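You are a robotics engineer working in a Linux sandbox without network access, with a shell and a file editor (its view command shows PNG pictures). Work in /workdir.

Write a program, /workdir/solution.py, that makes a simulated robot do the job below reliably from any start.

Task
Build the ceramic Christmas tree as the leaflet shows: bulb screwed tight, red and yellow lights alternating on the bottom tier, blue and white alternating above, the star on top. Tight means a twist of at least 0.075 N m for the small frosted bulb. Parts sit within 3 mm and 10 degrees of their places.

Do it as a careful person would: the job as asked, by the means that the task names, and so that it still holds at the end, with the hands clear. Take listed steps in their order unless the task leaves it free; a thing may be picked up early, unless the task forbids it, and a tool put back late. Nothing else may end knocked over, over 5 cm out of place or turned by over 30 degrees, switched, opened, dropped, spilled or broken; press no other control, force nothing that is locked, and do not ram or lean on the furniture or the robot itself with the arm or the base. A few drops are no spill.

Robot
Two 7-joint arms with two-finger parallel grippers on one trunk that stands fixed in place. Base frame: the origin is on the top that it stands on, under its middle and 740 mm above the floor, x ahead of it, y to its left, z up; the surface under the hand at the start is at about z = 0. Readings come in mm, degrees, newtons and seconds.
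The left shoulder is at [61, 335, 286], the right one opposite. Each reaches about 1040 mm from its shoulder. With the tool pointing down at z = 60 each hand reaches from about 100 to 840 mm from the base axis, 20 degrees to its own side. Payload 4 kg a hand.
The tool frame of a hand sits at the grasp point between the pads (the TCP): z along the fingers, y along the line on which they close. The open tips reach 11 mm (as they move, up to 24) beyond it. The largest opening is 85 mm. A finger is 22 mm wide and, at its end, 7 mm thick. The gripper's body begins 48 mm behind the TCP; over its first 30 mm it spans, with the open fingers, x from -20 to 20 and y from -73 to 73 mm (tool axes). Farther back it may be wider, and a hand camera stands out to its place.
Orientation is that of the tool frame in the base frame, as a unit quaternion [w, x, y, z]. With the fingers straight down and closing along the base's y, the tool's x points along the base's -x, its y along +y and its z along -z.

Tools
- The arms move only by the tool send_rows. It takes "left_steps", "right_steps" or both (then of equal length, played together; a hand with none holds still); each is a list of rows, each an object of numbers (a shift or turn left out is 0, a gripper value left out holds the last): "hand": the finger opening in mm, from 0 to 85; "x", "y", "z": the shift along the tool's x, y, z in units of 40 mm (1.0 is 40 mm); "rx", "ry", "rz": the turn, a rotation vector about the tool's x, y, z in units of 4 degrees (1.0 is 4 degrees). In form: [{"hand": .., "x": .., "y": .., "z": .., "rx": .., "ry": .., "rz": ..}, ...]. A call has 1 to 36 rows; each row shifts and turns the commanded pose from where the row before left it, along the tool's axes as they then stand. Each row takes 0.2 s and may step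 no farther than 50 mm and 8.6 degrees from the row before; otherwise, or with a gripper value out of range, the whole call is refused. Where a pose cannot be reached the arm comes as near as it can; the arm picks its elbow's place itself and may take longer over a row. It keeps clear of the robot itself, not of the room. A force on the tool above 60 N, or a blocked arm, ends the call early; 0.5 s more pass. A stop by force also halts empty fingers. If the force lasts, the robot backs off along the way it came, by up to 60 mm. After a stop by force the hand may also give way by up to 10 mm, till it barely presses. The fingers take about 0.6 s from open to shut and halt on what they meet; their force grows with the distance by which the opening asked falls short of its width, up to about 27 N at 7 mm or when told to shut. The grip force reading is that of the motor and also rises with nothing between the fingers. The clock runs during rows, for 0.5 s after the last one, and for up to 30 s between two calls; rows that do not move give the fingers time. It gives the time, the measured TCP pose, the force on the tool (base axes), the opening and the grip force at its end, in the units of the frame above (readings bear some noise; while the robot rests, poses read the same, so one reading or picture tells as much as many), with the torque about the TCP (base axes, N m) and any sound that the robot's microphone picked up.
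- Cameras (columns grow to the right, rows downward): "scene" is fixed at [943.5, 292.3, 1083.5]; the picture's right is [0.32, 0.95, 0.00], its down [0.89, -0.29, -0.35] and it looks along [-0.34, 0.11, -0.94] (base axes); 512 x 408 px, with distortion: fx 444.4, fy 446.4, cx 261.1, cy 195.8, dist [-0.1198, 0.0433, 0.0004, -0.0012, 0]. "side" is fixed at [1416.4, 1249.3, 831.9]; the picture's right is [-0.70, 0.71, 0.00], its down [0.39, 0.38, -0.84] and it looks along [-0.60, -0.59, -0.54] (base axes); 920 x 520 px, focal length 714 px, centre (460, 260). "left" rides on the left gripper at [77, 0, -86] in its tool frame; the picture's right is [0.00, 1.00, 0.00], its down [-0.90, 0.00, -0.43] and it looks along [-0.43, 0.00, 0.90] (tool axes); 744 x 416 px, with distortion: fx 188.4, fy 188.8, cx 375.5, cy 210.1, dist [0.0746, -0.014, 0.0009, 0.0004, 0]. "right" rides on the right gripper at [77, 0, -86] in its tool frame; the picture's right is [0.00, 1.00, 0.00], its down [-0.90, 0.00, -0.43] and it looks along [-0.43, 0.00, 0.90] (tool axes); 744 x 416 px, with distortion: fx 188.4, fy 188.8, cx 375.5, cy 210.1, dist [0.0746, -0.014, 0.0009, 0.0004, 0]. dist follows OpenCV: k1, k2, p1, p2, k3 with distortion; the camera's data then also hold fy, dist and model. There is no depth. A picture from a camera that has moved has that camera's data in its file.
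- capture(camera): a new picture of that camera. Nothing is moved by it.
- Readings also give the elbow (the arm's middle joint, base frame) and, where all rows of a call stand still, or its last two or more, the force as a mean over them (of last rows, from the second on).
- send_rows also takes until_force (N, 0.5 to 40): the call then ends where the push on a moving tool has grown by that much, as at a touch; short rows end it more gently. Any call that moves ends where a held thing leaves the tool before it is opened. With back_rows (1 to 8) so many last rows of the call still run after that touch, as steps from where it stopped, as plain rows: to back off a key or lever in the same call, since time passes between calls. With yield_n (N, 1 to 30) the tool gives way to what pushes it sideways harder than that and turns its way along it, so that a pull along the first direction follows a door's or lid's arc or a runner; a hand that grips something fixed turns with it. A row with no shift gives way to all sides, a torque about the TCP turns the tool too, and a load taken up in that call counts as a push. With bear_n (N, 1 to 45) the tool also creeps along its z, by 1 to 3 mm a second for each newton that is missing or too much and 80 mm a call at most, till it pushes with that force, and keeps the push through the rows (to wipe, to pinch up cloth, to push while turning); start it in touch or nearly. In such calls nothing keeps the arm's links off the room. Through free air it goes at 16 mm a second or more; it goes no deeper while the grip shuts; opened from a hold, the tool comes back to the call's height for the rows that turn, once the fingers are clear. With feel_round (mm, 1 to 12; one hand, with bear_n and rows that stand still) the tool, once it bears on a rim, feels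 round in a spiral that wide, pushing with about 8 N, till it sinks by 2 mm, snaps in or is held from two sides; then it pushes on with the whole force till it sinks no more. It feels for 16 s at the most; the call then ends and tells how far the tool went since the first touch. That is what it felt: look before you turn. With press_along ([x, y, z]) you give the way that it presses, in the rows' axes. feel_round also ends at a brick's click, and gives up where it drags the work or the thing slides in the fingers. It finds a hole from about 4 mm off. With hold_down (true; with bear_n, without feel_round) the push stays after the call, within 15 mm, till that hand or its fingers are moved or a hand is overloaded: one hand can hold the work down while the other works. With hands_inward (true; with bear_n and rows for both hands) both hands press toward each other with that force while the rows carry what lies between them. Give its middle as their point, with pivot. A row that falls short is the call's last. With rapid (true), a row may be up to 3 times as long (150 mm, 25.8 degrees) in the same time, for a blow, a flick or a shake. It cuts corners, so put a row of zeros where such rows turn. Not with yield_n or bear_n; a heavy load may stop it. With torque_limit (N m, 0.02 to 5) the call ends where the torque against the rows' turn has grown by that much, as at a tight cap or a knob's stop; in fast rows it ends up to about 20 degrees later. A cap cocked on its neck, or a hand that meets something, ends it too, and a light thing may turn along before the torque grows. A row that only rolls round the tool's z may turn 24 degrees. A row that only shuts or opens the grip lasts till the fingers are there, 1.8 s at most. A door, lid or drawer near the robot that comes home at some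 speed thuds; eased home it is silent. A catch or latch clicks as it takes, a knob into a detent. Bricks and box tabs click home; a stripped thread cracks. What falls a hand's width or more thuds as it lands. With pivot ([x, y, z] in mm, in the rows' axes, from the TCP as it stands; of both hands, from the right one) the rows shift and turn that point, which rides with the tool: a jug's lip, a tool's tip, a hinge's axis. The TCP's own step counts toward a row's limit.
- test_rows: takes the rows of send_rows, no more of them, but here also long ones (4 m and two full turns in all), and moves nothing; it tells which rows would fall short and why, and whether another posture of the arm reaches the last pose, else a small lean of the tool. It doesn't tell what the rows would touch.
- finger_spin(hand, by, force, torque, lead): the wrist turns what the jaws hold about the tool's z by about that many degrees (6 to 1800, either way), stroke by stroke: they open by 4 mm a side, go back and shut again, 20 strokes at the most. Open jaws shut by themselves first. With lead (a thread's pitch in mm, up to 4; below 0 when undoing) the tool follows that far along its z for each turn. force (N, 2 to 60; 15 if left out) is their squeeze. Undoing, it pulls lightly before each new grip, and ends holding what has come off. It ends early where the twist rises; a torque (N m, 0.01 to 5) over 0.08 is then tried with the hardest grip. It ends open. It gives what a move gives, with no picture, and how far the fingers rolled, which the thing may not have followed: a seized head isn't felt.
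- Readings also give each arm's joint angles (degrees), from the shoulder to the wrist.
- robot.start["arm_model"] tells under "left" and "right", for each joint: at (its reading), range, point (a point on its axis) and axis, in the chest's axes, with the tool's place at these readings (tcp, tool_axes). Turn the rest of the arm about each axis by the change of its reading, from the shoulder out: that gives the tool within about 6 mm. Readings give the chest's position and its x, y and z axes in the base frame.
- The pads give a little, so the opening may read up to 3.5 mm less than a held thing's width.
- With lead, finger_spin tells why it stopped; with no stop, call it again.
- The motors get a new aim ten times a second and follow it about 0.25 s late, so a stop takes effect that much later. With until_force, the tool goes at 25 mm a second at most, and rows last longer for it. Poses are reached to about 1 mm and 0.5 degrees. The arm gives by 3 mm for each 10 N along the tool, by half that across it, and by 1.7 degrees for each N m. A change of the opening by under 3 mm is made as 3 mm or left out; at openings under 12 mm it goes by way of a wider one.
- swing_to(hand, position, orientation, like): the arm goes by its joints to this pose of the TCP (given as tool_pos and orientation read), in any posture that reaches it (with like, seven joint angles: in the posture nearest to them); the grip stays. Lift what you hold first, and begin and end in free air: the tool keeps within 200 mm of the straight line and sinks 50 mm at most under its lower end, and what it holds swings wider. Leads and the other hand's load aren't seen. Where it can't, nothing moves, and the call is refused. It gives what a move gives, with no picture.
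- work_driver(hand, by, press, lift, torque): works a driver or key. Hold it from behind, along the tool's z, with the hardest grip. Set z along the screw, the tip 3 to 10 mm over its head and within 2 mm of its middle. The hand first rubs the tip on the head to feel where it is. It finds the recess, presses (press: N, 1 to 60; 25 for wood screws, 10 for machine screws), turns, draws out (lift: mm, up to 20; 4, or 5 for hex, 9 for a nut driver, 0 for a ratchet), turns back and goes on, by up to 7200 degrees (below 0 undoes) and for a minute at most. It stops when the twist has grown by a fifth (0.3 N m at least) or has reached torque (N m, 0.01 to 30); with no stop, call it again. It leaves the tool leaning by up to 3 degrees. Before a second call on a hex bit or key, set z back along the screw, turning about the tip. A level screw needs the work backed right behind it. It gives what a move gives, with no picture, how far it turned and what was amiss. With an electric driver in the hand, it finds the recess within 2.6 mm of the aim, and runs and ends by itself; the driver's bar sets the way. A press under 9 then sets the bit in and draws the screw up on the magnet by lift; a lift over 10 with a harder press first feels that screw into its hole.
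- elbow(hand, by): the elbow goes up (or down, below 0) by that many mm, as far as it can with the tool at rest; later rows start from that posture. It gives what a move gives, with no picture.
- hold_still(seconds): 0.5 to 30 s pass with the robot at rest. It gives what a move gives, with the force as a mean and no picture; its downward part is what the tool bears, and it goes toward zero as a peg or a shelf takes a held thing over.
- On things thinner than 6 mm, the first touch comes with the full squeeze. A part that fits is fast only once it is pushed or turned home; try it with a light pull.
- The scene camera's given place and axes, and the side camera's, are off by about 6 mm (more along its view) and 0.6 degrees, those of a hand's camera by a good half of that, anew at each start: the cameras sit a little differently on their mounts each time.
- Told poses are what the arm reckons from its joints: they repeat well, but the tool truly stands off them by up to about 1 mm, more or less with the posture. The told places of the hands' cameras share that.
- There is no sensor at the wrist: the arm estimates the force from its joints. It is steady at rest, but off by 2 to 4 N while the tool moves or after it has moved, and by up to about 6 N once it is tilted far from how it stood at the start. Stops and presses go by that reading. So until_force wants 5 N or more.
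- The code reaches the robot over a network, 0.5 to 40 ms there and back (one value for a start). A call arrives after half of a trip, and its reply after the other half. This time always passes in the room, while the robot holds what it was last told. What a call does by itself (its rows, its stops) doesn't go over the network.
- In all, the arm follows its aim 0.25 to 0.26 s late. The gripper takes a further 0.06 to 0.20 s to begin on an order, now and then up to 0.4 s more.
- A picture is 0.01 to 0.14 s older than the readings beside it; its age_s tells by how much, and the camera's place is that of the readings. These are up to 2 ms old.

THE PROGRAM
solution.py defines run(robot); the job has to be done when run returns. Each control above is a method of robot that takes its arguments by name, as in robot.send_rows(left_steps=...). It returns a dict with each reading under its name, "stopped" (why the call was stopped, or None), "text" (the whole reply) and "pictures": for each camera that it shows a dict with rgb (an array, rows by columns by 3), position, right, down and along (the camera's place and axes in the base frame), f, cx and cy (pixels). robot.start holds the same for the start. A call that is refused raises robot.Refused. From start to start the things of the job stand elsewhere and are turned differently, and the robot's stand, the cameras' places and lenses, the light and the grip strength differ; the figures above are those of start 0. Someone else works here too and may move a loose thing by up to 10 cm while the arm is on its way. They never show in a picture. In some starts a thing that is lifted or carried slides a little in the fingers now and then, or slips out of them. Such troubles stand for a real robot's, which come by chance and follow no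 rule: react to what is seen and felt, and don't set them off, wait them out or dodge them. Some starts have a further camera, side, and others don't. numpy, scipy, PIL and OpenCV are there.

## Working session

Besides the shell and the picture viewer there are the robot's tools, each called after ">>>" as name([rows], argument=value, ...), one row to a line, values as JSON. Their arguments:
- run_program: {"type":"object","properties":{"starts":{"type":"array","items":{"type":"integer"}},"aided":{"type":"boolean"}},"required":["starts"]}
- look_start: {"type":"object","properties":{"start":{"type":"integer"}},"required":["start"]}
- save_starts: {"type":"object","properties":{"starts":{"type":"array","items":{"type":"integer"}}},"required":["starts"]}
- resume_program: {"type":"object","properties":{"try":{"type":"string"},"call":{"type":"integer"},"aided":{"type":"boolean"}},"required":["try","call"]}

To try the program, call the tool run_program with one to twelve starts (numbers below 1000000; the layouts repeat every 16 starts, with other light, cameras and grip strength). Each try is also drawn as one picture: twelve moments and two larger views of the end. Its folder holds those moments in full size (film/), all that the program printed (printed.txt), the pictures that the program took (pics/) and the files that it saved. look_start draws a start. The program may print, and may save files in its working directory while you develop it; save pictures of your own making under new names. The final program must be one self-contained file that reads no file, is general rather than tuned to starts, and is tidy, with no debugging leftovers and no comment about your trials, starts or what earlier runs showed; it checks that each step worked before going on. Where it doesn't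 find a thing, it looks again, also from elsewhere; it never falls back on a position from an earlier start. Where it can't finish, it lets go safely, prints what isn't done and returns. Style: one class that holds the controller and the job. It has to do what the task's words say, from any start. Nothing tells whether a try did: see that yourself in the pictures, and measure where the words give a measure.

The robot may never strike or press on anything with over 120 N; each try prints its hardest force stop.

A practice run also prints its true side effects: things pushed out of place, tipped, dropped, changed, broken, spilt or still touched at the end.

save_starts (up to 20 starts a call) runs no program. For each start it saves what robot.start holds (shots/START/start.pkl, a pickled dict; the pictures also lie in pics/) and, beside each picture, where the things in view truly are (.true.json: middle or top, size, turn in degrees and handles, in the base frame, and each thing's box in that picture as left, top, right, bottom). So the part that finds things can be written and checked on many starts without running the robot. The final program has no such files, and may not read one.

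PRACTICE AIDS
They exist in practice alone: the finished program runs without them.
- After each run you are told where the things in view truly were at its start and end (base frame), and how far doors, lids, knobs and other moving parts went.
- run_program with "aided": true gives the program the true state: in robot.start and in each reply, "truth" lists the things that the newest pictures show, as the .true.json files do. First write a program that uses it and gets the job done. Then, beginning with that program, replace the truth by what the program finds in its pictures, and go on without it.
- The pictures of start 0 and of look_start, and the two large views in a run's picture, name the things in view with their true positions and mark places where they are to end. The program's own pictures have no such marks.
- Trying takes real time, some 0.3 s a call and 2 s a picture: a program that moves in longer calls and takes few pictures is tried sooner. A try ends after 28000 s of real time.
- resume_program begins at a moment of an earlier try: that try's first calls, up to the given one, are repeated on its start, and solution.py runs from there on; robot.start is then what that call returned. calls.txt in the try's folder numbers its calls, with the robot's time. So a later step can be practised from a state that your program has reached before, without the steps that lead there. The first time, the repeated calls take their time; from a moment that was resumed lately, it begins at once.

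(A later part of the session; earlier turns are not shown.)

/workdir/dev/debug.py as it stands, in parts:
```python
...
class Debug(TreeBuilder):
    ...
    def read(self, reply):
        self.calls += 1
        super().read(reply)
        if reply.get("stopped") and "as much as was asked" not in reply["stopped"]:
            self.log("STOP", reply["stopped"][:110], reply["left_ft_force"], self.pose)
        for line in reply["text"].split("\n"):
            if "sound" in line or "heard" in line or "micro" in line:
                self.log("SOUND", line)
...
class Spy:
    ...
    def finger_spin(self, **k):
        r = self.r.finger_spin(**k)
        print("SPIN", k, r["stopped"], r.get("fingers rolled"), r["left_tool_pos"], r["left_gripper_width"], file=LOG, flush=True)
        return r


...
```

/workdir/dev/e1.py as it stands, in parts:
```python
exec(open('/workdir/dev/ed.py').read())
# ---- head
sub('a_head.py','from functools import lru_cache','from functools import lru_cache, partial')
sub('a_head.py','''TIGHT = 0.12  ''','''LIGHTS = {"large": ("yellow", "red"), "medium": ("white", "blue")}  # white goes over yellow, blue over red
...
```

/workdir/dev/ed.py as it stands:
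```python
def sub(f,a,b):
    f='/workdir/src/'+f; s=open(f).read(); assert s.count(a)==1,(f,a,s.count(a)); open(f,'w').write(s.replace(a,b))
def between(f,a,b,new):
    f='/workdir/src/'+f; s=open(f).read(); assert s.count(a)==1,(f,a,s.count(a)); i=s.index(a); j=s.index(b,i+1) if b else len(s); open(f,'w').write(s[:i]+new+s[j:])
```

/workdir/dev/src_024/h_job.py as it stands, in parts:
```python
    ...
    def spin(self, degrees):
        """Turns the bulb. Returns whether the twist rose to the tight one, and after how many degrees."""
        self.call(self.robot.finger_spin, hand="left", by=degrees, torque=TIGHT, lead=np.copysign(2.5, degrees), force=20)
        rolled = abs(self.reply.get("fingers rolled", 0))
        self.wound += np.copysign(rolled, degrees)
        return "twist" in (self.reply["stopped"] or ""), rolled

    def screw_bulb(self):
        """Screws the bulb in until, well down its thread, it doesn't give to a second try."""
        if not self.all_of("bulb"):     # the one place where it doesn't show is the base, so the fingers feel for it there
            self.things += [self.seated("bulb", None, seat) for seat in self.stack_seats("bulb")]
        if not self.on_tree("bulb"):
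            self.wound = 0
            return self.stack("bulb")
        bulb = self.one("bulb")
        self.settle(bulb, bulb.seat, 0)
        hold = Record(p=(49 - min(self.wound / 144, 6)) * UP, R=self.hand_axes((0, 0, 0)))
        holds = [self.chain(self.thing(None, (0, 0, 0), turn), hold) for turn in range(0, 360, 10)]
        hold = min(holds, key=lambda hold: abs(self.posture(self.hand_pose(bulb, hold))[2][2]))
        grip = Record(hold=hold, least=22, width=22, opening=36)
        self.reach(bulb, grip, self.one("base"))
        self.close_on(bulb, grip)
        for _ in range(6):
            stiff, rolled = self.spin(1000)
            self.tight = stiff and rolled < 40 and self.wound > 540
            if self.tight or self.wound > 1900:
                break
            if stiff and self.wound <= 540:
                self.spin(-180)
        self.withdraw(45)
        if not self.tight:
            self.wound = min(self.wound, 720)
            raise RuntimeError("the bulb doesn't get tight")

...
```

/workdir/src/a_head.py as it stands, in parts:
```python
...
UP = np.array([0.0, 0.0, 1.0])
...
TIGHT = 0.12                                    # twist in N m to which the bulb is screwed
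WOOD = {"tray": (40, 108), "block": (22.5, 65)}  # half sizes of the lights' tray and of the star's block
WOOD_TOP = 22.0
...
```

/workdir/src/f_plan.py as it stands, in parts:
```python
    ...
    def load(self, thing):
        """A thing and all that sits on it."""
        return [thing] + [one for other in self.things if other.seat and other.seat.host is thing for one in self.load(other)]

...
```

```bash
cd /workdir; cat dev/e7.py; cat dev/base.py | head -60; cut -c1-400 runs/009_start0/printed.txt | head -40; echo; cut -c1-300 runs/008_start0/printed.txt | tail -22
```

```text
def run(robot):
    d=Dev(robot);L='left'
    for tq in(.08,.12,.15,.2,.3):
        d.last=robot.finger_spin(hand='left',by=30,torque=tq,lead=0.1,force=20); print(tq,d.last['text'].split('\n')[-3:]); d.tr('base')
    d.rel(L,[0,0,80],w=85)
    c=np.array([551,86,0.]);R=down(-180)
    d.go(L,c+[0,0,165],R);d.fine(L,c+[0,0,110],R); d.fine(L,c+[0,0,65],R,step=15);d.grip(L,0);d.shot(L,'l0')
    d.rel(L,[0,0,100],step=20);d.shot(L,'l1')
    B=np.array([t['centre'] for t in robot.capture(camera='scene')['truth'] if 'base' in t['name']][0]);B[2]=0
    d.fine(L,B+[0,0,165],R);d.shot(L,'l2');d.fine(L,B+[0,0,65+50],R,step=10);d.shot(L,'l3')
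    d.fine(L,B+[0,0,65+20],R,step=1.5,until_force=10);d.say();d.grip(L,85);d.shot('side','l4');d.tr('large');d.tr('base')
    d.rel(L,[0,0,60]);d.shot(L,'l5')
import numpy as np, cv2, pickle, time, os
from scipy.spatial.transform import Rotation as Rot
Z=np.array([0,0,1.])
def down(yaw=0.,tilt=0.):
    """yaw: direction of the tool's -x (away from camera); tilt: fingers lean toward that direction"""
    R0=np.diag([-1.,1,-1])
    return Rot.from_euler('z',yaw,degrees=True).as_matrix()@Rot.from_euler('y',-tilt,degrees=True).as_matrix()@R0
class Dev:
    def __init__(s,robot):
        s.r=robot; s.last=robot.start; s.n=0; s.log=[]
    def pose(s,h):
        q=s.last[h+'_orientation']
        return np.array(s.last[h+'_tool_pos'],float),Rot.from_quat([q[1],q[2],q[3],q[0]]).as_matrix()
    def rows(s,h,p,R,step=40,turn=7,start=None):
        p0,R0=start or s.pose(h)
        p=np.array(p,float)
        rv=Rot.from_matrix(R0.T@R).as_rotvec()
        n=int(max(1,np.ceil(np.linalg.norm(p-p0)/step),np.ceil(np.degrees(np.linalg.norm(rv))/turn)))
        out=[]
        for i in range(n):
            Ri=R0@Rot.from_rotvec(rv*i/n).as_matrix()
            d=Ri.T@(p-p0)/n/40; t=np.degrees(rv)/n/4
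            out.append(dict(x=float(d[0]),y=float(d[1]),z=float(d[2]),rx=float(t[0]),ry=float(t[1]),rz=float(t[2])))
        return out
    def send(s,h,rows,**k):
        t=time.time()
        s.last=s.r.send_rows(**{h+'_steps':rows},**k)
        return s.last
    def move(s,h,p,R,step=40,turn=7,w=None,**k):
        rows=s.rows(h,p,R,step,turn)
        if w is not None: rows[0]['hand']=w
        while rows:
            s.send(h,rows[:36],**k); rows=rows[36:]
            if s.last['stopped']: break
        q,Q=s.pose(h)
        print('move',h,np.round(p,1),'err',np.round(q-p,1),round(np.degrees(Rot.from_matrix(Q.T@R).magnitude()),2),'F',s.last[h+'_ft_force'],'M',s.last[h+'_moment'],'w',s.last[h+'_gripper_width'],'j',s.last[h+'_joint angles'],s.last['stopped'],'t',s.last['t'])
    def grip(s,h,w):
        s.send(h,[{'hand':w}])
        print('grip',w,s.last[h+'_gripper_width'],s.last[h+'_grasp_force'],s.last[h+'_ft_force'],s.last['stopped'])
    def shot(s,cam,name):
        r=s.r.capture(camera=cam)
        pic=r['pictures'][cam]
        d={k:v for k,v in pic.items()}
        for h in('left','right'):
            for k in('_tool_pos','_orientation','_gripper_width'):
                d[h+k]=s.last[h+k]
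        d['truth']=r.get('truth')
        pickle.dump(d,open(f'x_{name}.pkl','wb'))
        return r
    # ---- kinematics
    def fk(s,h,q):
        m=s.r.start['arm_model'][h]
        R=np.eye(3);t=np.array(s.r.start['chest position'],float);pts=[];axs=[]
        for a,p,d in zip(np.array(m['axis']),np.array(m['point']),np.radians(np.array(q)-m['at'])):
            pts.append(R@p+t);axs.append(R@a)
            Q=Rot.from_rotvec(a*d).as_matrix(); t=t+R@(p-Q@p); R=R@Q
        return R@np.array(m['tcp'])+t,R@np.array(m['tool_axes']).T,np.array(pts),np.array(axs)
    def twist_rows(s,h,p,R,step=45,turn=8):
        p0,R0=s.pose(h); p=np.array(p,float)
        c=np.cross(R0[:,2],R[:,2]); sw=c/max(np.linalg.norm(c),1e-9)*np.arctan2(np.linalg.norm(c),R0[:,2]@R[:,2])
0.08 ['fingers rolled: 1.0', 'strokes: 2', 'stopped: the twist at the wrist rose to the torque asked for']
[('white tree base', [532.0, 462.0, 23.0], 76.0, 0)]
0.12 ['fingers rolled: 2.0', 'strokes: 2', 'stopped: the twist at the wrist rose to the torque asked for']
[('white tree base', [532.0, 462.0, 23.0], 74.0, 0)]
0.15 ['fingers rolled: 2.0', 'strokes: 2', 'stopped: the twist at the wrist rose to the torque asked for']
[('white tree base', [532.0, 462.0, 23.0], 70.0, 0)]
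0.2 ['fingers rolled: 2.0', 'strokes: 2', 'stopped: the twist at the wrist rose to the torque asked for']
[('white tree base', [532.0, 462.0, 23.0], 60.0, 0)]
0.3 ['chest axes: [[1.0, 0.0, 0.0], [0.0, 1.0, 0.0], [0.0, 0.0, 1.0]]', 'fingers rolled: 30.0', 'strokes: 1']
[('white tree base', [532.0, 461.0, 23.0], 33.0, 0)]
go left [532.  460.9 164.6] err [0.  0.3 0. ] 0.47 F [2.1, 0.7, -1.4] w 85.2 j [-30.5, 34.7, -23.9, 89.3, 15.7, 59.4, 79.5] elb 633.1 None t 208.8
go left [551.  86. 165.] err [-0.7  0.6 -1.2] 0.38 F [0.7, 2.2, -1.2] w 85.2 j [24.2, 39.3, -4.1, 77.0, 3.2, 63.8, -28.6] elb 611.9 None t 212.1
fine [551.  86. 110.] err [-0.2 -1.2  0.3] 0.26 F [0.1, 1.6, -1.6] M [-0.28, -0.01, -0.16] w 85.2 None t 214.4
fine [551.  86.  65.] err [-0.4  1.  -0.1] 0.26 F [1.3, 1.4, 0.9] M [-0.29, 0.24, -0.14] w 85.2 None t 216.3
grip 0 52.0 26.8 [1.8, -0.2, 3.4] None
go left [551.4  85.8 168. ] err [-0.5  0.4 -3.4] 0.26 F [0.2, 2.3, -5.8] w 52.0 j [24.0, 39.4, -4.0, 76.5, 2.6, 64.4, -28.1] elb 610.9 None t 219.4
fine [532. 461. 165.] err [-1.  -1.1  1.3] 0.47 F [1.2, 3.3, -2.7] M [-0.38, 0.23, 0.03] w 52.0 None t 222.4
fine [532. 461. 115.] err [ 0.5 -0.1 -0.3] 0.34 F [1.5, 0.2, -3.6] M [-0.09, 0.21, -0.08] w 52.0 None t 224.8
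fine [532. 461.  85.] err [ 0.5  0.  14.9] 0.32 F [0.1, 2.5, -1.8] M [-0.4, 0.17, -0.07] w 52.0 stopped in row 14 (left hand): the force on the tool changed by as much as was asked; the commanded pose now lies on the row's line, as far along as the tool got t 228.2
['t: 228.2', 'left_tool_pos: [532.5, 461.0, 99.9]', 'left_orientation: [0.002, 1.0, -0.002, 0.0]', 'left_ft_force: [0.1, 2.5, -1.8]', 'left_moment: [-0.4, 0.17, -0.07]', 'left_gripper_width: 52.0', 'left_grasp_force: 27.0', 'left_joint angles: [-17.1, 37.6, -2.0, 94.3, 1.4, 48.1, 14.7]', "left joints allow a turn about the tool's z of: [210.0, -240.0]", "stopped in row 14 (left hand): the force on
grip 85 85.2 0.1 [0.4, 2.7, 0.4] None
[('large tree tier', [533.0, 462.0, 63.0], 115.0, 0)]
[('white tree base', [532.0, 461.0, 23.0], 33.0, 0)]
go left [532.6 461.1 160. ] err [-0.6 -0.3  0.2] 0.11 F [1.0, 2.1, -0.9] w 85.2 j [-17.2, 32.5, -2.2, 90.5, 1.2, 56.9, 14.9] elb 640.8 None t 230.3

fine [548 645 130] err [ 0.2  0.6 -1. ] 0.23 F [1.2, 1.1, 0.6] M [-0.14, 0.23, -0.09] w 44.8 None t 55.7
fine [548 645  73] err [-0.2  0.   0.3] 0.5 F [-0.4, 2.3, 1.4] M [-0.32, 0.03, -0.14] w 44.8 None t 57.6
grip 0 21.6 26.9 [-0.4, 2.3, 1.6] None
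go left [547.8 645.1 123.4] err [ 0.5 -0.2  0.2] 0.16 F [1.0, 2.5, -1.1] w 21.6 j [-19.6, 47.0, 26.1, 73.0, -20.9, 64.0, -42.7] elb 570.0 None t 60.2
go left [532.4 459.4 125. ] err [0.  0.4 0.3] 0.37 F [0.5, 2.3, -0.5] w 21.6 j [11.8, 41.2, 45.0, 93.7, -32.7, 59.3, -116.7] elb 598.9 None t 62.6
fine [532.4 459.4  99. ] err [-0.1  0.1 -0.6] 0.18 F [1.6, 2.0, 0.3] M [-0.37, 0.31, -0.27] w 21.6 None t 64.4
fine [532.4 459.4  81. ] err [0.7 0.  8.5] 0.18 F [2.1, 1.1, 1.3] M [-0.28, 0.29, -0.02] w 21.6 stopped in row 14 (left hand): the force on the tool changed by as much as was asked; the commanded pose now lies on the row's line, as far along as the tool got t 67.6
['t: 67.6', 'left_tool_pos: [533.1, 459.4, 89.5]', 'left_orientation: [0.001, 0.173, 0.985, -0.001]', 'left_ft_force: [2.1, 1.1, 1.3]', 'left_moment: [-0.28, 0.29, -0.02]', 'left_gripper_width: 21.6', 'left_grasp_force: 26.4', 'left_joint angles: [10.5, 44.0, 42.7, 96.0, -35.6, 54.4, -114.3]', "left
['t: 135.2', 'left_tool_pos: [532.4, 461.5, 84.6]', 'left_orientation: [-0.003, 0.983, -0.181, 0.0]', 'left_ft_force: [-0.4, 3.0, -1.2]', 'left_mean force: [-0.32, 3.14, -1.17]', 'left_moment: [-0.4, -0.02, -0.15]', 'left_gripper_width: 32.0', 'left_grasp_force: 0.0', 'left_joint angles: [-19.4, 39.
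[('white tree base', [532.0, 462.0, 23.0], 79.0, 0)]
['t: 146.1', 'left_tool_pos: [532.3, 461.6, 84.5]', 'left_orientation: [-0.001, 0.979, -0.205, -0.001]', 'left_ft_force: [0.7, 2.2, -0.3]', 'left_mean force: [0.71, 2.24, -0.22]', 'left_moment: [-0.3, 0.14, -0.03]', 'left_gripper_width: 32.0', 'left_grasp_force: 0.1', 'left_joint angles: [-20.1, 39.
[('white tree base', [532.0, 462.0, 23.0], 78.0, 0)]
['t: 157.2', 'left_tool_pos: [532.2, 461.5, 84.5]', 'left_orientation: [-0.002, 0.976, -0.218, -0.001]', 'left_ft_force: [0.5, 1.3, 2.1]', 'left_mean force: [0.56, 1.25, 2.04]', 'left_moment: [-0.31, 0.16, -0.2]', 'left_gripper_width: 32.0', 'left_grasp_force: 0.0', 'left_joint angles: [-20.2, 39.3,
[('white tree base', [532.0, 462.0, 23.0], 77.0, 0)]
```

```bash
cd /workdir; ls runs/025_start109/film runs/025_start109/pics | head -30; ls runs/025_start109/pics | wc -l; cat runs/025_start109/printed.txt; awk '{d=$2-p; p=$2; if (d>6) print $0, "gap", d}' runs/025_start109/calls.txt; grep capture runs/025_start109/calls.txt | awk '{printf "%s@%s ", $1,$2}'
```

```text
runs/025_start109/film:
00_0s.png
01_23s.png
02_47s.png
03_99s.png
04_124s.png
05_224s.png
06_294s.png
07_367s.png
08_454s.png
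09_561s.png
10_692s.png
11_815s.png

runs/025_start109/pics:
000_left.json
000_left.png
000_right.json
000_right.png
000_scene.json
000_scene.png
000_side.json
000_side.png
007_left.json
007_left.png
012_left.json
012_left.png
017_left.json
017_left.png
019_left.json
202
Trouble: the peg slipped out of the fingers.
Trouble: the peg isn't where it was put.
Trouble: the medium isn't where it was.
The tree is built.
41 79.2 s send_rows gap 32.1
83 200.0 s finger_spin gap 69
84 211.2 s finger_spin gap 11.2
227 407.4 s send_rows gap 6.3
6@8.7 10@12.8 14@17.0 16@18.6 20@22.7 24@27.6 26@30.0 29@34.1 33@38.2 37@43.2 40@47.1 43@80.2 45@81.6 48@85.5 51@88.9 55@95.3 67@109.8 74@119.1 79@126.2 90@219.4 101@234.8 105@238.4 110@246.0 114@249.9 122@260.7 129@269.8 134@275.0 142@287.4 149@296.5 152@300.1 160@310.4 166@318.5 170@324.6 178@336.0 185@344.8 188@348.0 196@360.1 203@369.3 208@378.8 222@398.3 224@399.8 226@401.1 230@411.3 240@424.6 245@430.7 250@435.4 252@436.8 254@438.3 256@442.5 262@450.6 267@456.2 274@463.5 290@487.6 297@496.4 301@501.7 304@504.8 306@506.3 308@507.8 310@512.1 319@525.3 321@526.9 326@534.5 330@542.4 337@552.1 343@560.5 347@565.9 355@577.0 362@586.6 366@591.7 375@604.2 380@609.4 393@629.1 405@648.6 412@657.5 419@669.4 426@680.0 433@689.4 437@695.1 446@708.5 453@717.4 458@725.9 468@740.8 474@748.6 477@751.6 484@761.2 486@762.7 491@770.3 495@774.9 504@787.1 510@795.6 513@798.9 518@805.2 521@807.9 523@809.3 525@810.8 527@812.4 530@815.3 
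```

```bash
cd /workdir; cat > /tmp/e.py <<'E'
exec(open('/workdir/dev/ed.py').read())
between('h_job.py','''        for _ in range(6):
            stiff''','''            if self.tight or''','''        for _ in range(80):
            # The last part goes in short strokes, for the loose base turns along with a tight bulb.
            stiff, rolled = self.spin(max(THREAD - 70 - self.wound, 12))
            self.tight = stiff and rolled < 7 and self.wound > 540
''')
sub('a_head.py','''WOOD = {''','''THREAD = 860                                    # the turn that takes it down its thread
WOOD = {''')
sub('h_job.py','''hold = Record(p=(49 - min(self.wound / 144, 6)) * UP''','''hold = Record(p=(49 - 6 * min(self.wound / THREAD, 1)) * UP''')
E
python3 /tmp/e.py; sed -n '/def spin/,/def inspect/p' src/h_job.py
cp dev/debug.py dev/debug_full.py
cat >> dev/debug.py <<'E'


_open = Debug.open_steps
Debug.open_steps = lambda self: () if self.tight else _open(self)
E
dev/mk.sh
```

```text
    def spin(self, degrees):
        """Turns the bulb. Returns whether the twist rose to the tight one, and after how many degrees."""
        self.call(self.robot.finger_spin, hand="left", by=degrees, torque=TIGHT, lead=np.copysign(2.5, degrees), force=20)
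        rolled = abs(self.reply.get("fingers rolled", 0))
        self.wound += np.copysign(rolled, degrees)
        return "twist" in (self.reply["stopped"] or ""), rolled

    def screw_bulb(self):
        """Screws the bulb in until, well down its thread, it doesn't give to a second try."""
        if not self.all_of("bulb"):     # the one place where it doesn't show is the base, so the fingers feel for it there
            self.things += [self.seated("bulb", None, seat) for seat in self.stack_seats("bulb")]
        if not self.on_tree("bulb"):
            self.wound = 0
            return self.stack("bulb")
        bulb = self.one("bulb")
        self.settle(bulb, bulb.seat, 0)
        hold = Record(p=(49 - 6 * min(self.wound / THREAD, 1)) * UP, R=self.hand_axes((0, 0, 0)))
        holds = [self.chain(self.thing(None, (0, 0, 0), turn), hold) for turn in range(0, 360, 10)]
        hold = min(holds, key=lambda hold: abs(self.posture(self.hand_pose(bulb, hold))[2][2]))
        grip = Record(hold=hold, least=22, width=22, opening=36)
        self.reach(bulb, grip, self.one("base"))
        self.close_on(bulb, grip)
        for _ in range(80):
            # The last part goes in short strokes, for the loose base turns along with a tight bulb.
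            stiff, rolled = self.spin(max(THREAD - 70 - self.wound, 12))
            self.tight = stiff and rolled < 7 and self.wound > 540
            if self.tight or self.wound > 1900:
                break
            if stiff and self.wound <= 540:
                self.spin(-180)
        self.withdraw(45)
        if not self.tight:
            self.wound = min(self.wound, 720)
            raise RuntimeError("the bulb doesn't get tight")

    def inspect(self):
1626 solution.py
```

>>> run_program(starts=[26,71,109,65,20,49,58,110], aided=true)

```text
start 26: the program ran to its end; ended at 281 s after 117 calls; force stops 0; side effects: none; picture: runs/026_start26/film.png
truly, at the start (base frame, mm): white tree base middle [561.0, 436.0, 23.0], turned 83.0 degrees; large tree tier middle [596.0, 78.0, 31.0], turned -173.0 degrees; red peg light middle [510.0, 794.0, 18.0], turned 17.0 degrees; yellow peg light middle [584.0, 522.0, 18.0], turned 32.0 degrees; red peg light middle [705.0, 663.0, 18.0], turned -125.0 degrees; yellow peg light middle [614.0, 843.0, 18.0], turned -56.0 degrees; red peg light middle [692.0, 471.0, 18.0], turned 0.0 degrees; yellow peg light middle [573.0, 765.0, 18.0], turned 118.0 degrees; medium tree tier middle [609.0, 249.0, 29.0], turned -8.0 degrees; blue peg light middle [728.0, 694.0, 18.0], turned 118.0 degrees; white peg light middle [439.0, 706.0, 18.0], turned 13.0 degrees; blue peg light middle [629.0, 805.0, 18.0], turned -176.0 degrees; white peg light middle [427.0, 612.0, 18.0], turned -144.0 degrees; blue peg light middle [472.0, 586.0, 18.0], turned 76.0 degrees; white peg light middle [466.0, 759.0, 18.0], turned 71.0 degrees; pointed tree top middle [450.0, 242.0, 31.0], turned -130.0 degrees
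truly, at the end (base frame, mm): white tree base middle [561.0, 436.0, 23.0], turned 78.0 degrees; large tree tier middle [596.0, 78.0, 31.0], turned -173.0 degrees; red peg light middle [510.0, 794.0, 18.0], turned 17.0 degrees; yellow peg light middle [584.0, 522.0, 18.0], turned 32.0 degrees; red peg light middle [705.0, 663.0, 18.0], turned -125.0 degrees; yellow peg light middle [614.0, 843.0, 18.0], turned -56.0 degrees; red peg light middle [692.0, 471.0, 18.0], turned 0.0 degrees; yellow peg light middle [573.0, 765.0, 18.0], turned 118.0 degrees; medium tree tier middle [609.0, 249.0, 29.0], turned -8.0 degrees; blue peg light middle [728.0, 694.0, 18.0], turned 118.0 degrees; white peg light middle [439.0, 706.0, 18.0], turned 13.0 degrees; blue peg light middle [629.0, 805.0, 18.0], turned -176.0 degrees; white peg light middle [427.0, 612.0, 18.0], turned -144.0 degrees; blue peg light middle [472.0, 586.0, 18.0], turned 76.0 degrees; white peg light middle [466.0, 759.0, 18.0], turned 71.0 degrees; pointed tree top middle [450.0, 242.0, 31.0], turned -130.0 degrees
The tree is built.

start 71: the program ran to its end; ended at 287 s after 121 calls; force stops 0; side effects: none; picture: runs/026_start71/film.png
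truly, at the start (base frame, mm): white tree base middle [487.0, 419.0, 23.0], turned 98.0 degrees; large tree tier middle [607.0, 91.0, 31.0], turned 18.0 degrees; red peg light middle [714.0, 561.0, 6.0], turned 92.0 degrees; yellow peg light middle [539.0, 779.0, 18.0], turned -8.0 degrees; red peg light middle [733.0, 494.0, 18.0], turned 48.0 degrees; yellow peg light middle [639.0, 480.0, 18.0], turned -128.0 degrees; red peg light middle [524.0, 583.0, 18.0], turned -49.0 degrees; yellow peg light middle [568.0, 729.0, 18.0], turned -11.0 degrees; medium tree tier middle [629.0, 286.0, 29.0], turned 86.0 degrees; blue peg light middle [615.0, 816.0, 18.0], turned 21.0 degrees; white peg light middle [441.0, 632.0, 18.0], turned -92.0 degrees; blue peg light middle [498.0, 788.0, 18.0], turned 91.0 degrees; white peg light middle [465.0, 634.0, 18.0], turned -1.0 degrees; blue peg light middle [715.0, 783.0, 18.0], turned 65.0 degrees; white peg light middle [640.0, 534.0, 18.0], turned -90.0 degrees; pointed tree top middle [486.0, 287.0, 31.0], turned -102.0 degrees
truly, at the end (base frame, mm): white tree base middle [487.0, 419.0, 23.0], turned 98.0 degrees; large tree tier middle [607.0, 91.0, 31.0], turned 18.0 degrees; red peg light middle [714.0, 561.0, 6.0], turned 92.0 degrees; yellow peg light middle [539.0, 779.0, 18.0], turned -8.0 degrees; red peg light middle [733.0, 494.0, 18.0], turned 48.0 degrees; yellow peg light middle [639.0, 480.0, 18.0], turned -128.0 degrees; red peg light middle [524.0, 583.0, 18.0], turned -49.0 degrees; yellow peg light middle [568.0, 729.0, 18.0], turned -11.0 degrees; medium tree tier middle [629.0, 286.0, 29.0], turned 86.0 degrees; blue peg light middle [615.0, 816.0, 18.0], turned 21.0 degrees; white peg light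 middle [441.0, 632.0, 18.0], turned -92.0 degrees; blue peg light middle [498.0, 788.0, 18.0], turned 91.0 degrees; white peg light middle [465.0, 634.0, 18.0], turned -1.0 degrees; blue peg light middle [715.0, 783.0, 18.0], turned 65.0 degrees; white peg light middle [640.0, 534.0, 18.0], turned -90.0 degrees; pointed tree top middle [486.0, 287.0, 31.0], turned -102.0 degrees
The tree is built.

start 109: the program ran to its end; ended at 242 s after 94 calls; force stops 0; side effects: none; picture: runs/026_start109/film.png
truly, at the start (base frame, mm): white tree base middle [522.0, 434.0, 23.0], turned -93.0 degrees; large tree tier middle [621.0, 85.0, 31.0], turned 86.0 degrees; red peg light middle [576.0, 831.0, 18.0], turned -79.0 degrees; yellow peg light middle [442.0, 577.0, 18.0], turned -121.0 degrees; red peg light middle [557.0, 537.0, 18.0], turned -4.0 degrees; yellow peg light middle [420.0, 643.0, 18.0], turned 110.0 degrees; red peg light middle [721.0, 465.0, 18.0], turned -8.0 degrees; yellow peg light middle [536.0, 584.0, 18.0], turned 79.0 degrees; medium tree tier middle [624.0, 267.0, 29.0], turned -26.0 degrees; blue peg light middle [708.0, 838.0, 18.0], turned 21.0 degrees; white peg light middle [705.0, 665.0, 18.0], turned 74.0 degrees; blue peg light middle [563.0, 755.0, 18.0], turned -78.0 degrees; white peg light middle [410.0, 545.0, 18.0], turned 126.0 degrees; blue peg light middle [652.0, 521.0, 18.0], turned -39.0 degrees; white peg light middle [687.0, 618.0, 6.0], turned 100.0 degrees; pointed tree top middle [472.0, 281.0, 31.0], turned -44.0 degrees
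truly, at the end (base frame, mm): white tree base middle [521.0, 433.0, 23.0], turned -94.0 degrees; large tree tier middle [621.0, 85.0, 31.0], turned 86.0 degrees; red peg light middle [576.0, 831.0, 18.0], turned -79.0 degrees; yellow peg light middle [442.0, 577.0, 18.0], turned -121.0 degrees; red peg light middle [557.0, 537.0, 18.0], turned -4.0 degrees; yellow peg light middle [420.0, 643.0, 18.0], turned 110.0 degrees; red peg light middle [721.0, 465.0, 18.0], turned -8.0 degrees; yellow peg light middle [536.0, 584.0, 18.0], turned 79.0 degrees; medium tree tier middle [624.0, 267.0, 29.0], turned -26.0 degrees; blue peg light middle [708.0, 838.0, 18.0], turned 21.0 degrees; white peg light middle [705.0, 665.0, 18.0], turned 74.0 degrees; blue peg light middle [563.0, 755.0, 18.0], turned -78.0 degrees; white peg light middle [410.0, 545.0, 18.0], turned 126.0 degrees; blue peg light middle [652.0, 521.0, 18.0], turned -39.0 degrees; white peg light middle [687.0, 618.0, 6.0], turned 100.0 degrees; pointed tree top middle [472.0, 281.0, 31.0], turned -44.0 degrees
The tree is built.

start 65: the program ran to its end; ended at 276 s after 115 calls; force stops 0; side effects: none; picture: runs/026_start65/film.png
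truly, at the start (base frame, mm): white tree base middle [560.0, 461.0, 23.0], turned 96.0 degrees; large tree tier middle [617.0, 107.0, 31.0], turned -88.0 degrees; red peg light middle [465.0, 630.0, 18.0], turned 43.0 degrees; yellow peg light middle [538.0, 805.0, 18.0], turned 15.0 degrees; red peg light middle [650.0, 459.0, 18.0], turned -138.0 degrees; yellow peg light middle [395.0, 511.0, 18.0], turned -179.0 degrees; red peg light middle [574.0, 724.0, 18.0], turned 111.0 degrees; yellow peg light middle [558.0, 564.0, 18.0], turned 171.0 degrees; medium tree tier middle [623.0, 277.0, 29.0], turned 86.0 degrees; blue peg light middle [695.0, 860.0, 18.0], turned 11.0 degrees; white peg light middle [677.0, 549.0, 18.0], turned 69.0 degrees; blue peg light middle [687.0, 588.0, 18.0], turned 141.0 degrees; white peg light middle [693.0, 658.0, 18.0], turned -47.0 degrees; blue peg light middle [719.0, 433.0, 18.0], turned -52.0 degrees; white peg light middle [430.0, 566.0, 18.0], turned 29.0 degrees; pointed tree top middle [460.0, 226.0, 31.0], turned 20.0 degrees
truly, at the end (base frame, mm): white tree base middle [560.0, 461.0, 23.0], turned 95.0 degrees; large tree tier middle [617.0, 107.0, 31.0], turned -88.0 degrees; red peg light middle [465.0, 630.0, 18.0], turned 43.0 degrees; yellow peg light middle [538.0, 805.0, 18.0], turned 15.0 degrees; red peg light middle [650.0, 459.0, 18.0], turned -138.0 degrees; yellow peg light middle [395.0, 511.0, 18.0], turned -179.0 degrees; red peg light middle [574.0, 724.0, 18.0], turned 111.0 degrees; yellow peg light middle [558.0, 564.0, 18.0], turned 171.0 degrees; medium tree tier middle [623.0, 277.0, 29.0], turned 86.0 degrees; blue peg light middle [695.0, 860.0, 18.0], turned 11.0 degrees; white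 peg light middle [677.0, 549.0, 18.0], turned 69.0 degrees; blue peg light middle [687.0, 588.0, 18.0], turned 141.0 degrees; white peg light middle [693.0, 658.0, 18.0], turned -47.0 degrees; blue peg light middle [719.0, 433.0, 18.0], turned -52.0 degrees; white peg light middle [430.0, 566.0, 18.0], turned 29.0 degrees; pointed tree top middle [460.0, 226.0, 31.0], turned 20.0 degrees
The tree is built.

start 20: the program ran to its end; ended at 259 s after 110 calls; force stops 0; side effects: none; picture: runs/026_start20/film.png
truly, at the start (base frame, mm): white tree base middle [550.0, 445.0, 23.0], turned 90.0 degrees; large tree tier middle [498.0, 63.0, 31.0], turned -95.0 degrees; red peg light middle [649.0, 529.0, 18.0], turned 45.0 degrees; yellow peg light middle [632.0, 460.0, 18.0], turned 43.0 degrees; red peg light middle [704.0, 600.0, 18.0], turned -60.0 degrees; yellow peg light middle [450.0, 425.0, 18.0], turned 107.0 degrees; red peg light middle [664.0, 809.0, 18.0], turned -135.0 degrees; yellow peg light middle [415.0, 591.0, 18.0], turned 10.0 degrees; medium tree tier middle [561.0, 250.0, 29.0], turned 18.0 degrees; blue peg light middle [706.0, 844.0, 18.0], turned 40.0 degrees; white peg light middle [560.0, 531.0, 18.0], turned 20.0 degrees; blue peg light middle [741.0, 414.0, 18.0], turned 34.0 degrees; white peg light middle [685.0, 548.0, 18.0], turned -159.0 degrees; blue peg light middle [458.0, 515.0, 18.0], turned 53.0 degrees; white peg light middle [724.0, 506.0, 18.0], turned 162.0 degrees; pointed tree top middle [429.0, 262.0, 31.0], turned -179.0 degrees
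truly, at the end (base frame, mm): white tree base middle [549.0, 445.0, 23.0], turned 87.0 degrees; large tree tier middle [498.0, 63.0, 31.0], turned -95.0 degrees; red peg light middle [649.0, 529.0, 18.0], turned 45.0 degrees; yellow peg light middle [632.0, 460.0, 18.0], turned 43.0 degrees; red peg light middle [704.0, 600.0, 18.0], turned -60.0 degrees; yellow peg light middle [450.0, 425.0, 18.0], turned 107.0 degrees; red peg light middle [664.0, 809.0, 18.0], turned -135.0 degrees; yellow peg light middle [415.0, 591.0, 18.0], turned 10.0 degrees; medium tree tier middle [561.0, 250.0, 29.0], turned 18.0 degrees; blue peg light middle [706.0, 844.0, 18.0], turned 40.0 degrees; white peg light middle [560.0, 531.0, 18.0], turned 20.0 degrees; blue peg light middle [741.0, 414.0, 18.0], turned 34.0 degrees; white peg light middle [685.0, 548.0, 18.0], turned -159.0 degrees; blue peg light middle [458.0, 515.0, 18.0], turned 53.0 degrees; white peg light middle [724.0, 506.0, 18.0], turned 162.0 degrees; pointed tree top middle [429.0, 262.0, 31.0], turned -179.0 degrees
The tree is built.

start 49: the program ran to its end; ended at 293 s after 117 calls; force stops 0; side effects: none; picture: runs/026_start49/film.png
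truly, at the start (base frame, mm): white tree base middle [560.0, 461.0, 23.0], turned 96.0 degrees; large tree tier middle [617.0, 107.0, 31.0], turned -88.0 degrees; red peg light middle [465.0, 630.0, 18.0], turned 43.0 degrees; yellow peg light middle [538.0, 805.0, 18.0], turned 15.0 degrees; red peg light middle [650.0, 459.0, 18.0], turned -138.0 degrees; yellow peg light middle [395.0, 511.0, 18.0], turned -179.0 degrees; red peg light middle [574.0, 724.0, 18.0], turned 111.0 degrees; yellow peg light middle [558.0, 564.0, 18.0], turned 171.0 degrees; medium tree tier middle [623.0, 277.0, 29.0], turned 86.0 degrees; blue peg light middle [695.0, 860.0, 18.0], turned 11.0 degrees; white peg light middle [677.0, 549.0, 18.0], turned 69.0 degrees; blue peg light middle [687.0, 588.0, 18.0], turned 141.0 degrees; white peg light middle [693.0, 658.0, 18.0], turned -47.0 degrees; blue peg light middle [719.0, 433.0, 18.0], turned -52.0 degrees; white peg light middle [430.0, 566.0, 18.0], turned 29.0 degrees; pointed tree top middle [460.0, 226.0, 31.0], turned 20.0 degrees
truly, at the end (base frame, mm): white tree base middle [559.0, 462.0, 23.0], turned 74.0 degrees; large tree tier middle [617.0, 107.0, 31.0], turned -88.0 degrees; red peg light middle [465.0, 630.0, 18.0], turned 43.0 degrees; yellow peg light middle [538.0, 805.0, 18.0], turned 15.0 degrees; red peg light middle [650.0, 459.0, 18.0], turned -138.0 degrees; yellow peg light middle [395.0, 511.0, 18.0], turned -179.0 degrees; red peg light middle [574.0, 724.0, 18.0], turned 111.0 degrees; yellow peg light middle [558.0, 564.0, 18.0], turned 171.0 degrees; medium tree tier middle [623.0, 277.0, 29.0], turned 86.0 degrees; blue peg light middle [695.0, 860.0, 18.0], turned 11.0 degrees; white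 peg light middle [677.0, 549.0, 18.0], turned 69.0 degrees; blue peg light middle [687.0, 588.0, 18.0], turned 141.0 degrees; white peg light middle [693.0, 658.0, 18.0], turned -47.0 degrees; blue peg light middle [719.0, 433.0, 18.0], turned -52.0 degrees; white peg light middle [430.0, 566.0, 18.0], turned 29.0 degrees; pointed tree top middle [460.0, 226.0, 31.0], turned 20.0 degrees
The tree is built.

start 58: the program ran to its end; ended at 327 s after 148 calls; force stops 0; side effects: none; picture: runs/026_start58/film.png
truly, at the start (base frame, mm): white tree base middle [561.0, 436.0, 23.0], turned 83.0 degrees; large tree tier middle [596.0, 78.0, 31.0], turned -173.0 degrees; red peg light middle [510.0, 794.0, 18.0], turned 17.0 degrees; yellow peg light middle [584.0, 522.0, 18.0], turned 32.0 degrees; red peg light middle [705.0, 663.0, 18.0], turned -125.0 degrees; yellow peg light middle [614.0, 843.0, 18.0], turned -56.0 degrees; red peg light middle [692.0, 471.0, 18.0], turned 0.0 degrees; yellow peg light middle [573.0, 765.0, 18.0], turned 118.0 degrees; medium tree tier middle [609.0, 249.0, 29.0], turned -8.0 degrees; blue peg light middle [728.0, 694.0, 18.0], turned 118.0 degrees; white peg light middle [439.0, 706.0, 18.0], turned 13.0 degrees; blue peg light middle [629.0, 805.0, 18.0], turned -176.0 degrees; white peg light middle [427.0, 612.0, 18.0], turned -144.0 degrees; blue peg light middle [472.0, 586.0, 18.0], turned 76.0 degrees; white peg light middle [466.0, 759.0, 18.0], turned 71.0 degrees; pointed tree top middle [450.0, 242.0, 31.0], turned -130.0 degrees
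truly, at the end (base frame, mm): white tree base middle [561.0, 436.0, 23.0], turned 83.0 degrees; large tree tier middle [596.0, 78.0, 31.0], turned -173.0 degrees; red peg light middle [510.0, 794.0, 18.0], turned 17.0 degrees; yellow peg light middle [584.0, 522.0, 18.0], turned 32.0 degrees; red peg light middle [705.0, 663.0, 18.0], turned -125.0 degrees; yellow peg light middle [614.0, 843.0, 18.0], turned -56.0 degrees; red peg light middle [692.0, 471.0, 18.0], turned 0.0 degrees; yellow peg light middle [573.0, 765.0, 18.0], turned 118.0 degrees; medium tree tier middle [609.0, 249.0, 29.0], turned -8.0 degrees; blue peg light middle [728.0, 694.0, 18.0], turned 118.0 degrees; white peg light middle [439.0, 706.0, 18.0], turned 13.0 degrees; blue peg light middle [629.0, 805.0, 18.0], turned -176.0 degrees; white peg light middle [427.0, 612.0, 18.0], turned -144.0 degrees; blue peg light middle [472.0, 586.0, 18.0], turned 76.0 degrees; white peg light middle [466.0, 759.0, 18.0], turned 71.0 degrees; pointed tree top middle [450.0, 242.0, 31.0], turned -130.0 degrees
The tree is built.

start 110: the program ran to its end; ended at 264 s after 110 calls; force stops 0; side effects: none; picture: runs/026_start110/film.png
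truly, at the start (base frame, mm): white tree base middle [479.0, 448.0, 23.0], turned -69.0 degrees; large tree tier middle [536.0, 98.0, 31.0], turned -6.0 degrees; red peg light middle [715.0, 612.0, 18.0], turned -103.0 degrees; yellow peg light middle [735.0, 337.0, 18.0], turned -93.0 degrees; red peg light middle [482.0, 758.0, 18.0], turned -57.0 degrees; yellow peg light middle [458.0, 721.0, 18.0], turned -131.0 degrees; red peg light middle [644.0, 516.0, 18.0], turned -101.0 degrees; yellow peg light middle [692.0, 496.0, 18.0], turned 161.0 degrees; medium tree tier middle [626.0, 288.0, 29.0], turned 93.0 degrees; blue peg light middle [550.0, 756.0, 18.0], turned -112.0 degrees; white peg light middle [672.0, 540.0, 6.0], turned -1.0 degrees; blue peg light middle [579.0, 785.0, 6.0], turned -91.0 degrees; white peg light middle [410.0, 598.0, 18.0], turned 39.0 degrees; blue peg light middle [681.0, 829.0, 18.0], turned -50.0 degrees; white peg light middle [589.0, 540.0, 18.0], turned -160.0 degrees; pointed tree top middle [455.0, 256.0, 31.0], turned 94.0 degrees
truly, at the end (base frame, mm): white tree base middle [478.0, 448.0, 23.0], turned -70.0 degrees; large tree tier middle [536.0, 98.0, 31.0], turned -6.0 degrees; red peg light middle [715.0, 612.0, 18.0], turned -103.0 degrees; yellow peg light middle [735.0, 337.0, 18.0], turned -93.0 degrees; red peg light middle [482.0, 758.0, 18.0], turned -57.0 degrees; yellow peg light middle [458.0, 721.0, 18.0], turned -131.0 degrees; red peg light middle [644.0, 516.0, 18.0], turned -101.0 degrees; yellow peg light middle [692.0, 496.0, 18.0], turned 161.0 degrees; medium tree tier middle [626.0, 288.0, 29.0], turned 93.0 degrees; blue peg light middle [550.0, 756.0, 18.0], turned -112.0 degrees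; white peg light middle [672.0, 540.0, 6.0], turned -1.0 degrees; blue peg light middle [579.0, 785.0, 6.0], turned -91.0 degrees; white peg light middle [410.0, 598.0, 18.0], turned 39.0 degrees; blue peg light middle [681.0, 829.0, 18.0], turned -50.0 degrees; white peg light middle [589.0, 540.0, 18.0], turned -160.0 degrees; pointed tree top middle [455.0, 256.0, 31.0], turned 94.0 degrees
The tree is built.
```

```bash
cd /workdir; for d in runs/026_*; do echo $d; grep SPIN $d/log.txt | sed -E "s/SPIN.*'by': (np.float64\()?([0-9.]+).*'force': 20\}/\2/; s/the twist at the wrist rose to the torque asked for/STIFF/" | tr '\n' ';' | cut -c1-900; echo; grep TROUBLE $d/log.txt; done
```

```text
runs/026_start109
790 None 790.0 [521.7, 434.0, 83.7] 32.1;12 None 12.0 [521.6, 433.8, 83.5] 32.1;12 None 12.0 [522.3, 433.9, 83.4] 32.1;12 None 12.0 [521.8, 433.4, 83.3] 32.1;12 None 12.0 [521.7, 433.4, 83.3] 32.1;12 None 12.0 [522.2, 433.7, 83.3] 32.1;12 None 12.0 [521.5, 434.4, 83.2] 32.1;12 None 12.0 [521.4, 434.4, 83.2] 32.1;12 None 12.0 [521.5, 434.3, 83.2] 32.1;12 STIFF 1.0 [522.0, 434.2, 83.3] 32.1;

runs/026_start110
790 None 790.0 [478.0, 448.3, 84.1] 31.5;12 None 12.0 [478.0, 448.3, 84.0] 31.5;12 None 12.0 [478.1, 448.4, 83.9] 31.5;12 None 12.0 [478.2, 448.4, 83.9] 31.5;12 None 12.0 [477.7, 448.6, 83.8] 31.5;12 None 12.0 [478.4, 448.4, 83.8] 31.5;12 None 12.0 [478.5, 448.5, 83.8] 31.5;12 None 12.0 [478.3, 448.4, 83.7] 31.5;12 None 12.0 [478.4, 448.2, 83.6] 31.5;12 STIFF 1.0 [478.6, 448.2, 83.3] 31.5;

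runs/026_start20
790 None 790.0 [549.9, 445.9, 82.7] 31.6;12 None 12.0 [549.9, 445.9, 82.5] 31.6;12 None 12.0 [549.9, 445.9, 82.4] 31.6;12 None 12.0 [549.8, 445.9, 82.4] 31.6;12 None 12.0 [549.6, 446.0, 82.5] 31.6;12 None 12.0 [549.6, 445.9, 82.5] 31.6;12 None 12.0 [549.6, 446.1, 82.4] 31.6;12 None 12.0 [550.0, 445.1, 82.5] 31.6;12 None 12.0 [549.7, 445.7, 82.3] 31.6;12 STIFF 1.0 [550.1, 445.9, 82.5] 31.6;

runs/026_start26
790 None 790.0 [561.0, 437.5, 83.9] 32.0;12 None 12.0 [561.1, 437.5, 83.9] 32.0;12 None 12.0 [561.2, 437.5, 83.8] 32.0;12 None 12.0 [561.2, 437.5, 83.7] 31.7;12 None 12.0 [561.3, 437.4, 83.7] 31.7;12 None 12.0 [561.4, 437.4, 83.6] 31.7;12 None 12.0 [561.3, 437.3, 83.5] 31.7;12 None 12.0 [561.4, 437.3, 83.4] 31.7;12 None 12.0 [561.3, 437.3, 83.4] 31.7;12 STIFF 1.0 [561.0, 437.1, 83.2] 31.7;

runs/026_start49
790 None 790.0 [560.4, 462.2, 84.8] 31.7;12 None 12.0 [560.1, 461.9, 84.8] 31.7;12 None 12.0 [560.4, 462.1, 84.7] 31.7;12 None 12.0 [560.2, 461.2, 84.7] 31.7;12 None 12.0 [560.7, 461.6, 84.5] 31.7;12 None 12.0 [560.9, 461.4, 84.6] 31.7;12 None 12.0 [560.7, 461.7, 84.3] 31.7;12 None 12.0 [560.9, 461.6, 84.1] 31.7;12 None 12.0 [561.3, 460.9, 84.1] 31.7;12 None 12.0 [561.0, 461.6, 84.1] 31.7;12 None 12.0 [561.0, 461.6, 84.1] 31.7;12 STIFF 1.0 [560.1, 462.4, 84.4] 32.0;

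runs/026_start58
790 None 790.0 [561.2, 436.7, 85.3] 32.3;12 None 12.0 [561.2, 436.7, 85.2] 32.3;12 None 12.0 [561.2, 436.6, 85.2] 32.3;12 None 12.0 [561.2, 436.7, 85.1] 32.3;12 None 12.0 [561.1, 436.6, 85.1] 32.3;12 None 12.0 [561.2, 436.6, 85.0] 32.3;12 None 12.0 [561.1, 436.7, 85.0] 32.3;12 None 12.0 [561.0, 436.7, 85.0] 32.3;12 None 12.0 [561.0, 436.7, 85.0] 32.3;12 None 12.0 [561.0, 436.8, 84.9] 32.3;12 STIFF 1.0 [561.1, 436.7, 84.8] 32.3;

runs/026_start65
790 None 790.0 [560.2, 461.4, 84.9] 32.0;12 None 12.0 [560.2, 461.4, 84.9] 32.0;12 None 12.0 [560.1, 461.4, 85.0] 32.0;12 None 12.0 [559.9, 461.1, 84.5] 32.0;12 None 12.0 [560.0, 461.2, 84.5] 32.0;12 None 12.0 [560.1, 461.2, 84.5] 32.0;12 None 12.0 [559.9, 461.2, 84.5] 32.0;12 None 12.0 [560.2, 461.1, 84.2] 32.0;12 None 12.0 [560.1, 461.4, 84.2] 32.0;12 STIFF 1.0 [559.9, 461.4, 84.0] 32.0;

runs/026_start71
790 None 790.0 [486.5, 417.9, 84.7] 31.6;12 None 12.0 [486.4, 417.8, 84.7] 31.6;12 None 12.0 [486.2, 417.7, 84.6] 31.6;12 None 12.0 [486.0, 417.6, 84.6] 31.6;12 None 12.0 [486.3, 417.7, 84.4] 31.6;12 None 12.0 [485.6, 417.6, 84.3] 31.6;12 None 12.0 [486.7, 417.8, 84.0] 31.6;12 None 12.0 [486.3, 418.1, 83.9] 31.6;12 None 12.0 [486.0, 418.4, 83.7] 31.6;12 STIFF 1.0 [485.9, 418.5, 83.4] 31.6;
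```

```bash
cd /workdir; grep -n spin runs/026_start71/calls.txt | tail -3; grep spin runs/026_start58/calls.txt | tail -1; cat > solution.py <<'E'
def run(robot):
    def base():
        return [(t['centre'], t['turn']) for t in robot.capture(camera='scene')['truth'] if 'base' in t['name']]
    print(base())
    for by, tq in ((-12, .05), (-12, .075), (-12, .09), (-12, .11), (-12, .13), (-12, .16), (-60, .16), (-40, .05), (40, .05), (-40, .03), (30, .03), (-40,.02), (30, .02), (-30,.01), (30,.01)):
        r = robot.finger_spin(hand='left', by=by, torque=tq, force=20)
        print(by, tq, r['stopped'], r.get('fingers rolled'), r.get('strokes'), base())
E
```

```text
118:118 264.2 s finger_spin
119:119 275.1 s finger_spin
120:120 286.0 s finger_spin
146 316.9 s finger_spin
```

>>> resume_program(try="026_start71", call=120, aided=true)

```text
start 71: the program crashed; ended at 286 s after 1 calls; force stops 0; side effects: none; picture: runs/027_start71/film.png
truly, at the start (base frame, mm): white tree base middle [487.0, 419.0, 23.0], turned 98.0 degrees; large tree tier middle [607.0, 91.0, 31.0], turned 18.0 degrees; red peg light middle [714.0, 561.0, 6.0], turned 92.0 degrees; yellow peg light middle [539.0, 779.0, 18.0], turned -8.0 degrees; red peg light middle [733.0, 494.0, 18.0], turned 48.0 degrees; yellow peg light middle [639.0, 480.0, 18.0], turned -128.0 degrees; red peg light middle [524.0, 583.0, 18.0], turned -49.0 degrees; yellow peg light middle [568.0, 729.0, 18.0], turned -11.0 degrees; medium tree tier middle [629.0, 286.0, 29.0], turned 86.0 degrees; blue peg light middle [615.0, 816.0, 18.0], turned 21.0 degrees; white peg light middle [441.0, 632.0, 18.0], turned -92.0 degrees; blue peg light middle [498.0, 788.0, 18.0], turned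 91.0 degrees; white peg light middle [465.0, 634.0, 18.0], turned -1.0 degrees; blue peg light middle [715.0, 783.0, 18.0], turned 65.0 degrees; white peg light middle [640.0, 534.0, 18.0], turned -90.0 degrees; pointed tree top middle [486.0, 287.0, 31.0], turned -102.0 degrees
truly, at the end (base frame, mm): white tree base middle [487.0, 419.0, 23.0], turned 98.0 degrees; large tree tier middle [607.0, 91.0, 31.0], turned 18.0 degrees; red peg light middle [714.0, 561.0, 6.0], turned 92.0 degrees; yellow peg light middle [539.0, 779.0, 18.0], turned -8.0 degrees; red peg light middle [733.0, 494.0, 18.0], turned 48.0 degrees; yellow peg light middle [639.0, 480.0, 18.0], turned -128.0 degrees; red peg light middle [524.0, 583.0, 18.0], turned -49.0 degrees; yellow peg light middle [568.0, 729.0, 18.0], turned -11.0 degrees; medium tree tier middle [629.0, 286.0, 29.0], turned 86.0 degrees; blue peg light middle [615.0, 816.0, 18.0], turned 21.0 degrees; white peg light middle [441.0, 632.0, 18.0], turned -92.0 degrees; blue peg light middle [498.0, 788.0, 18.0], turned 91.0 degrees; white peg light middle [465.0, 634.0, 18.0], turned -1.0 degrees; blue peg light middle [715.0, 783.0, 18.0], turned 65.0 degrees; white peg light middle [640.0, 534.0, 18.0], turned -90.0 degrees; pointed tree top middle [486.0, 287.0, 31.0], turned -102.0 degrees
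Traceback (most recent call last):
  File "solution.py", line 4, in run
    print(base())
          ~~~~^^
  File "solution.py", line 3, in base
    return [(t['centre'], t['turn']) for t in robot.capture(camera='scene')['truth'] if 'base' in t['name']]
                          ~^^^^^^^^
KeyError: 'turn'
```

```bash
cd /workdir; python3 -c "
import pickle;print(pickle.load(open('runs/026_start71/v000.pkl','rb'))['truth'][0])"; sed -i "s/t\['turn'\]/t.get('turned', t.get('yaw'))/" solution.py
```

```text
{'name': 'white tree base', 'centre': [487.0, 419.0, 23.0], 'size': [114.0, 114.0, 46.0], 'yaw': 98.0, 'tilt': 0, 'foot_top_z': [0.0, 46.0]}
```

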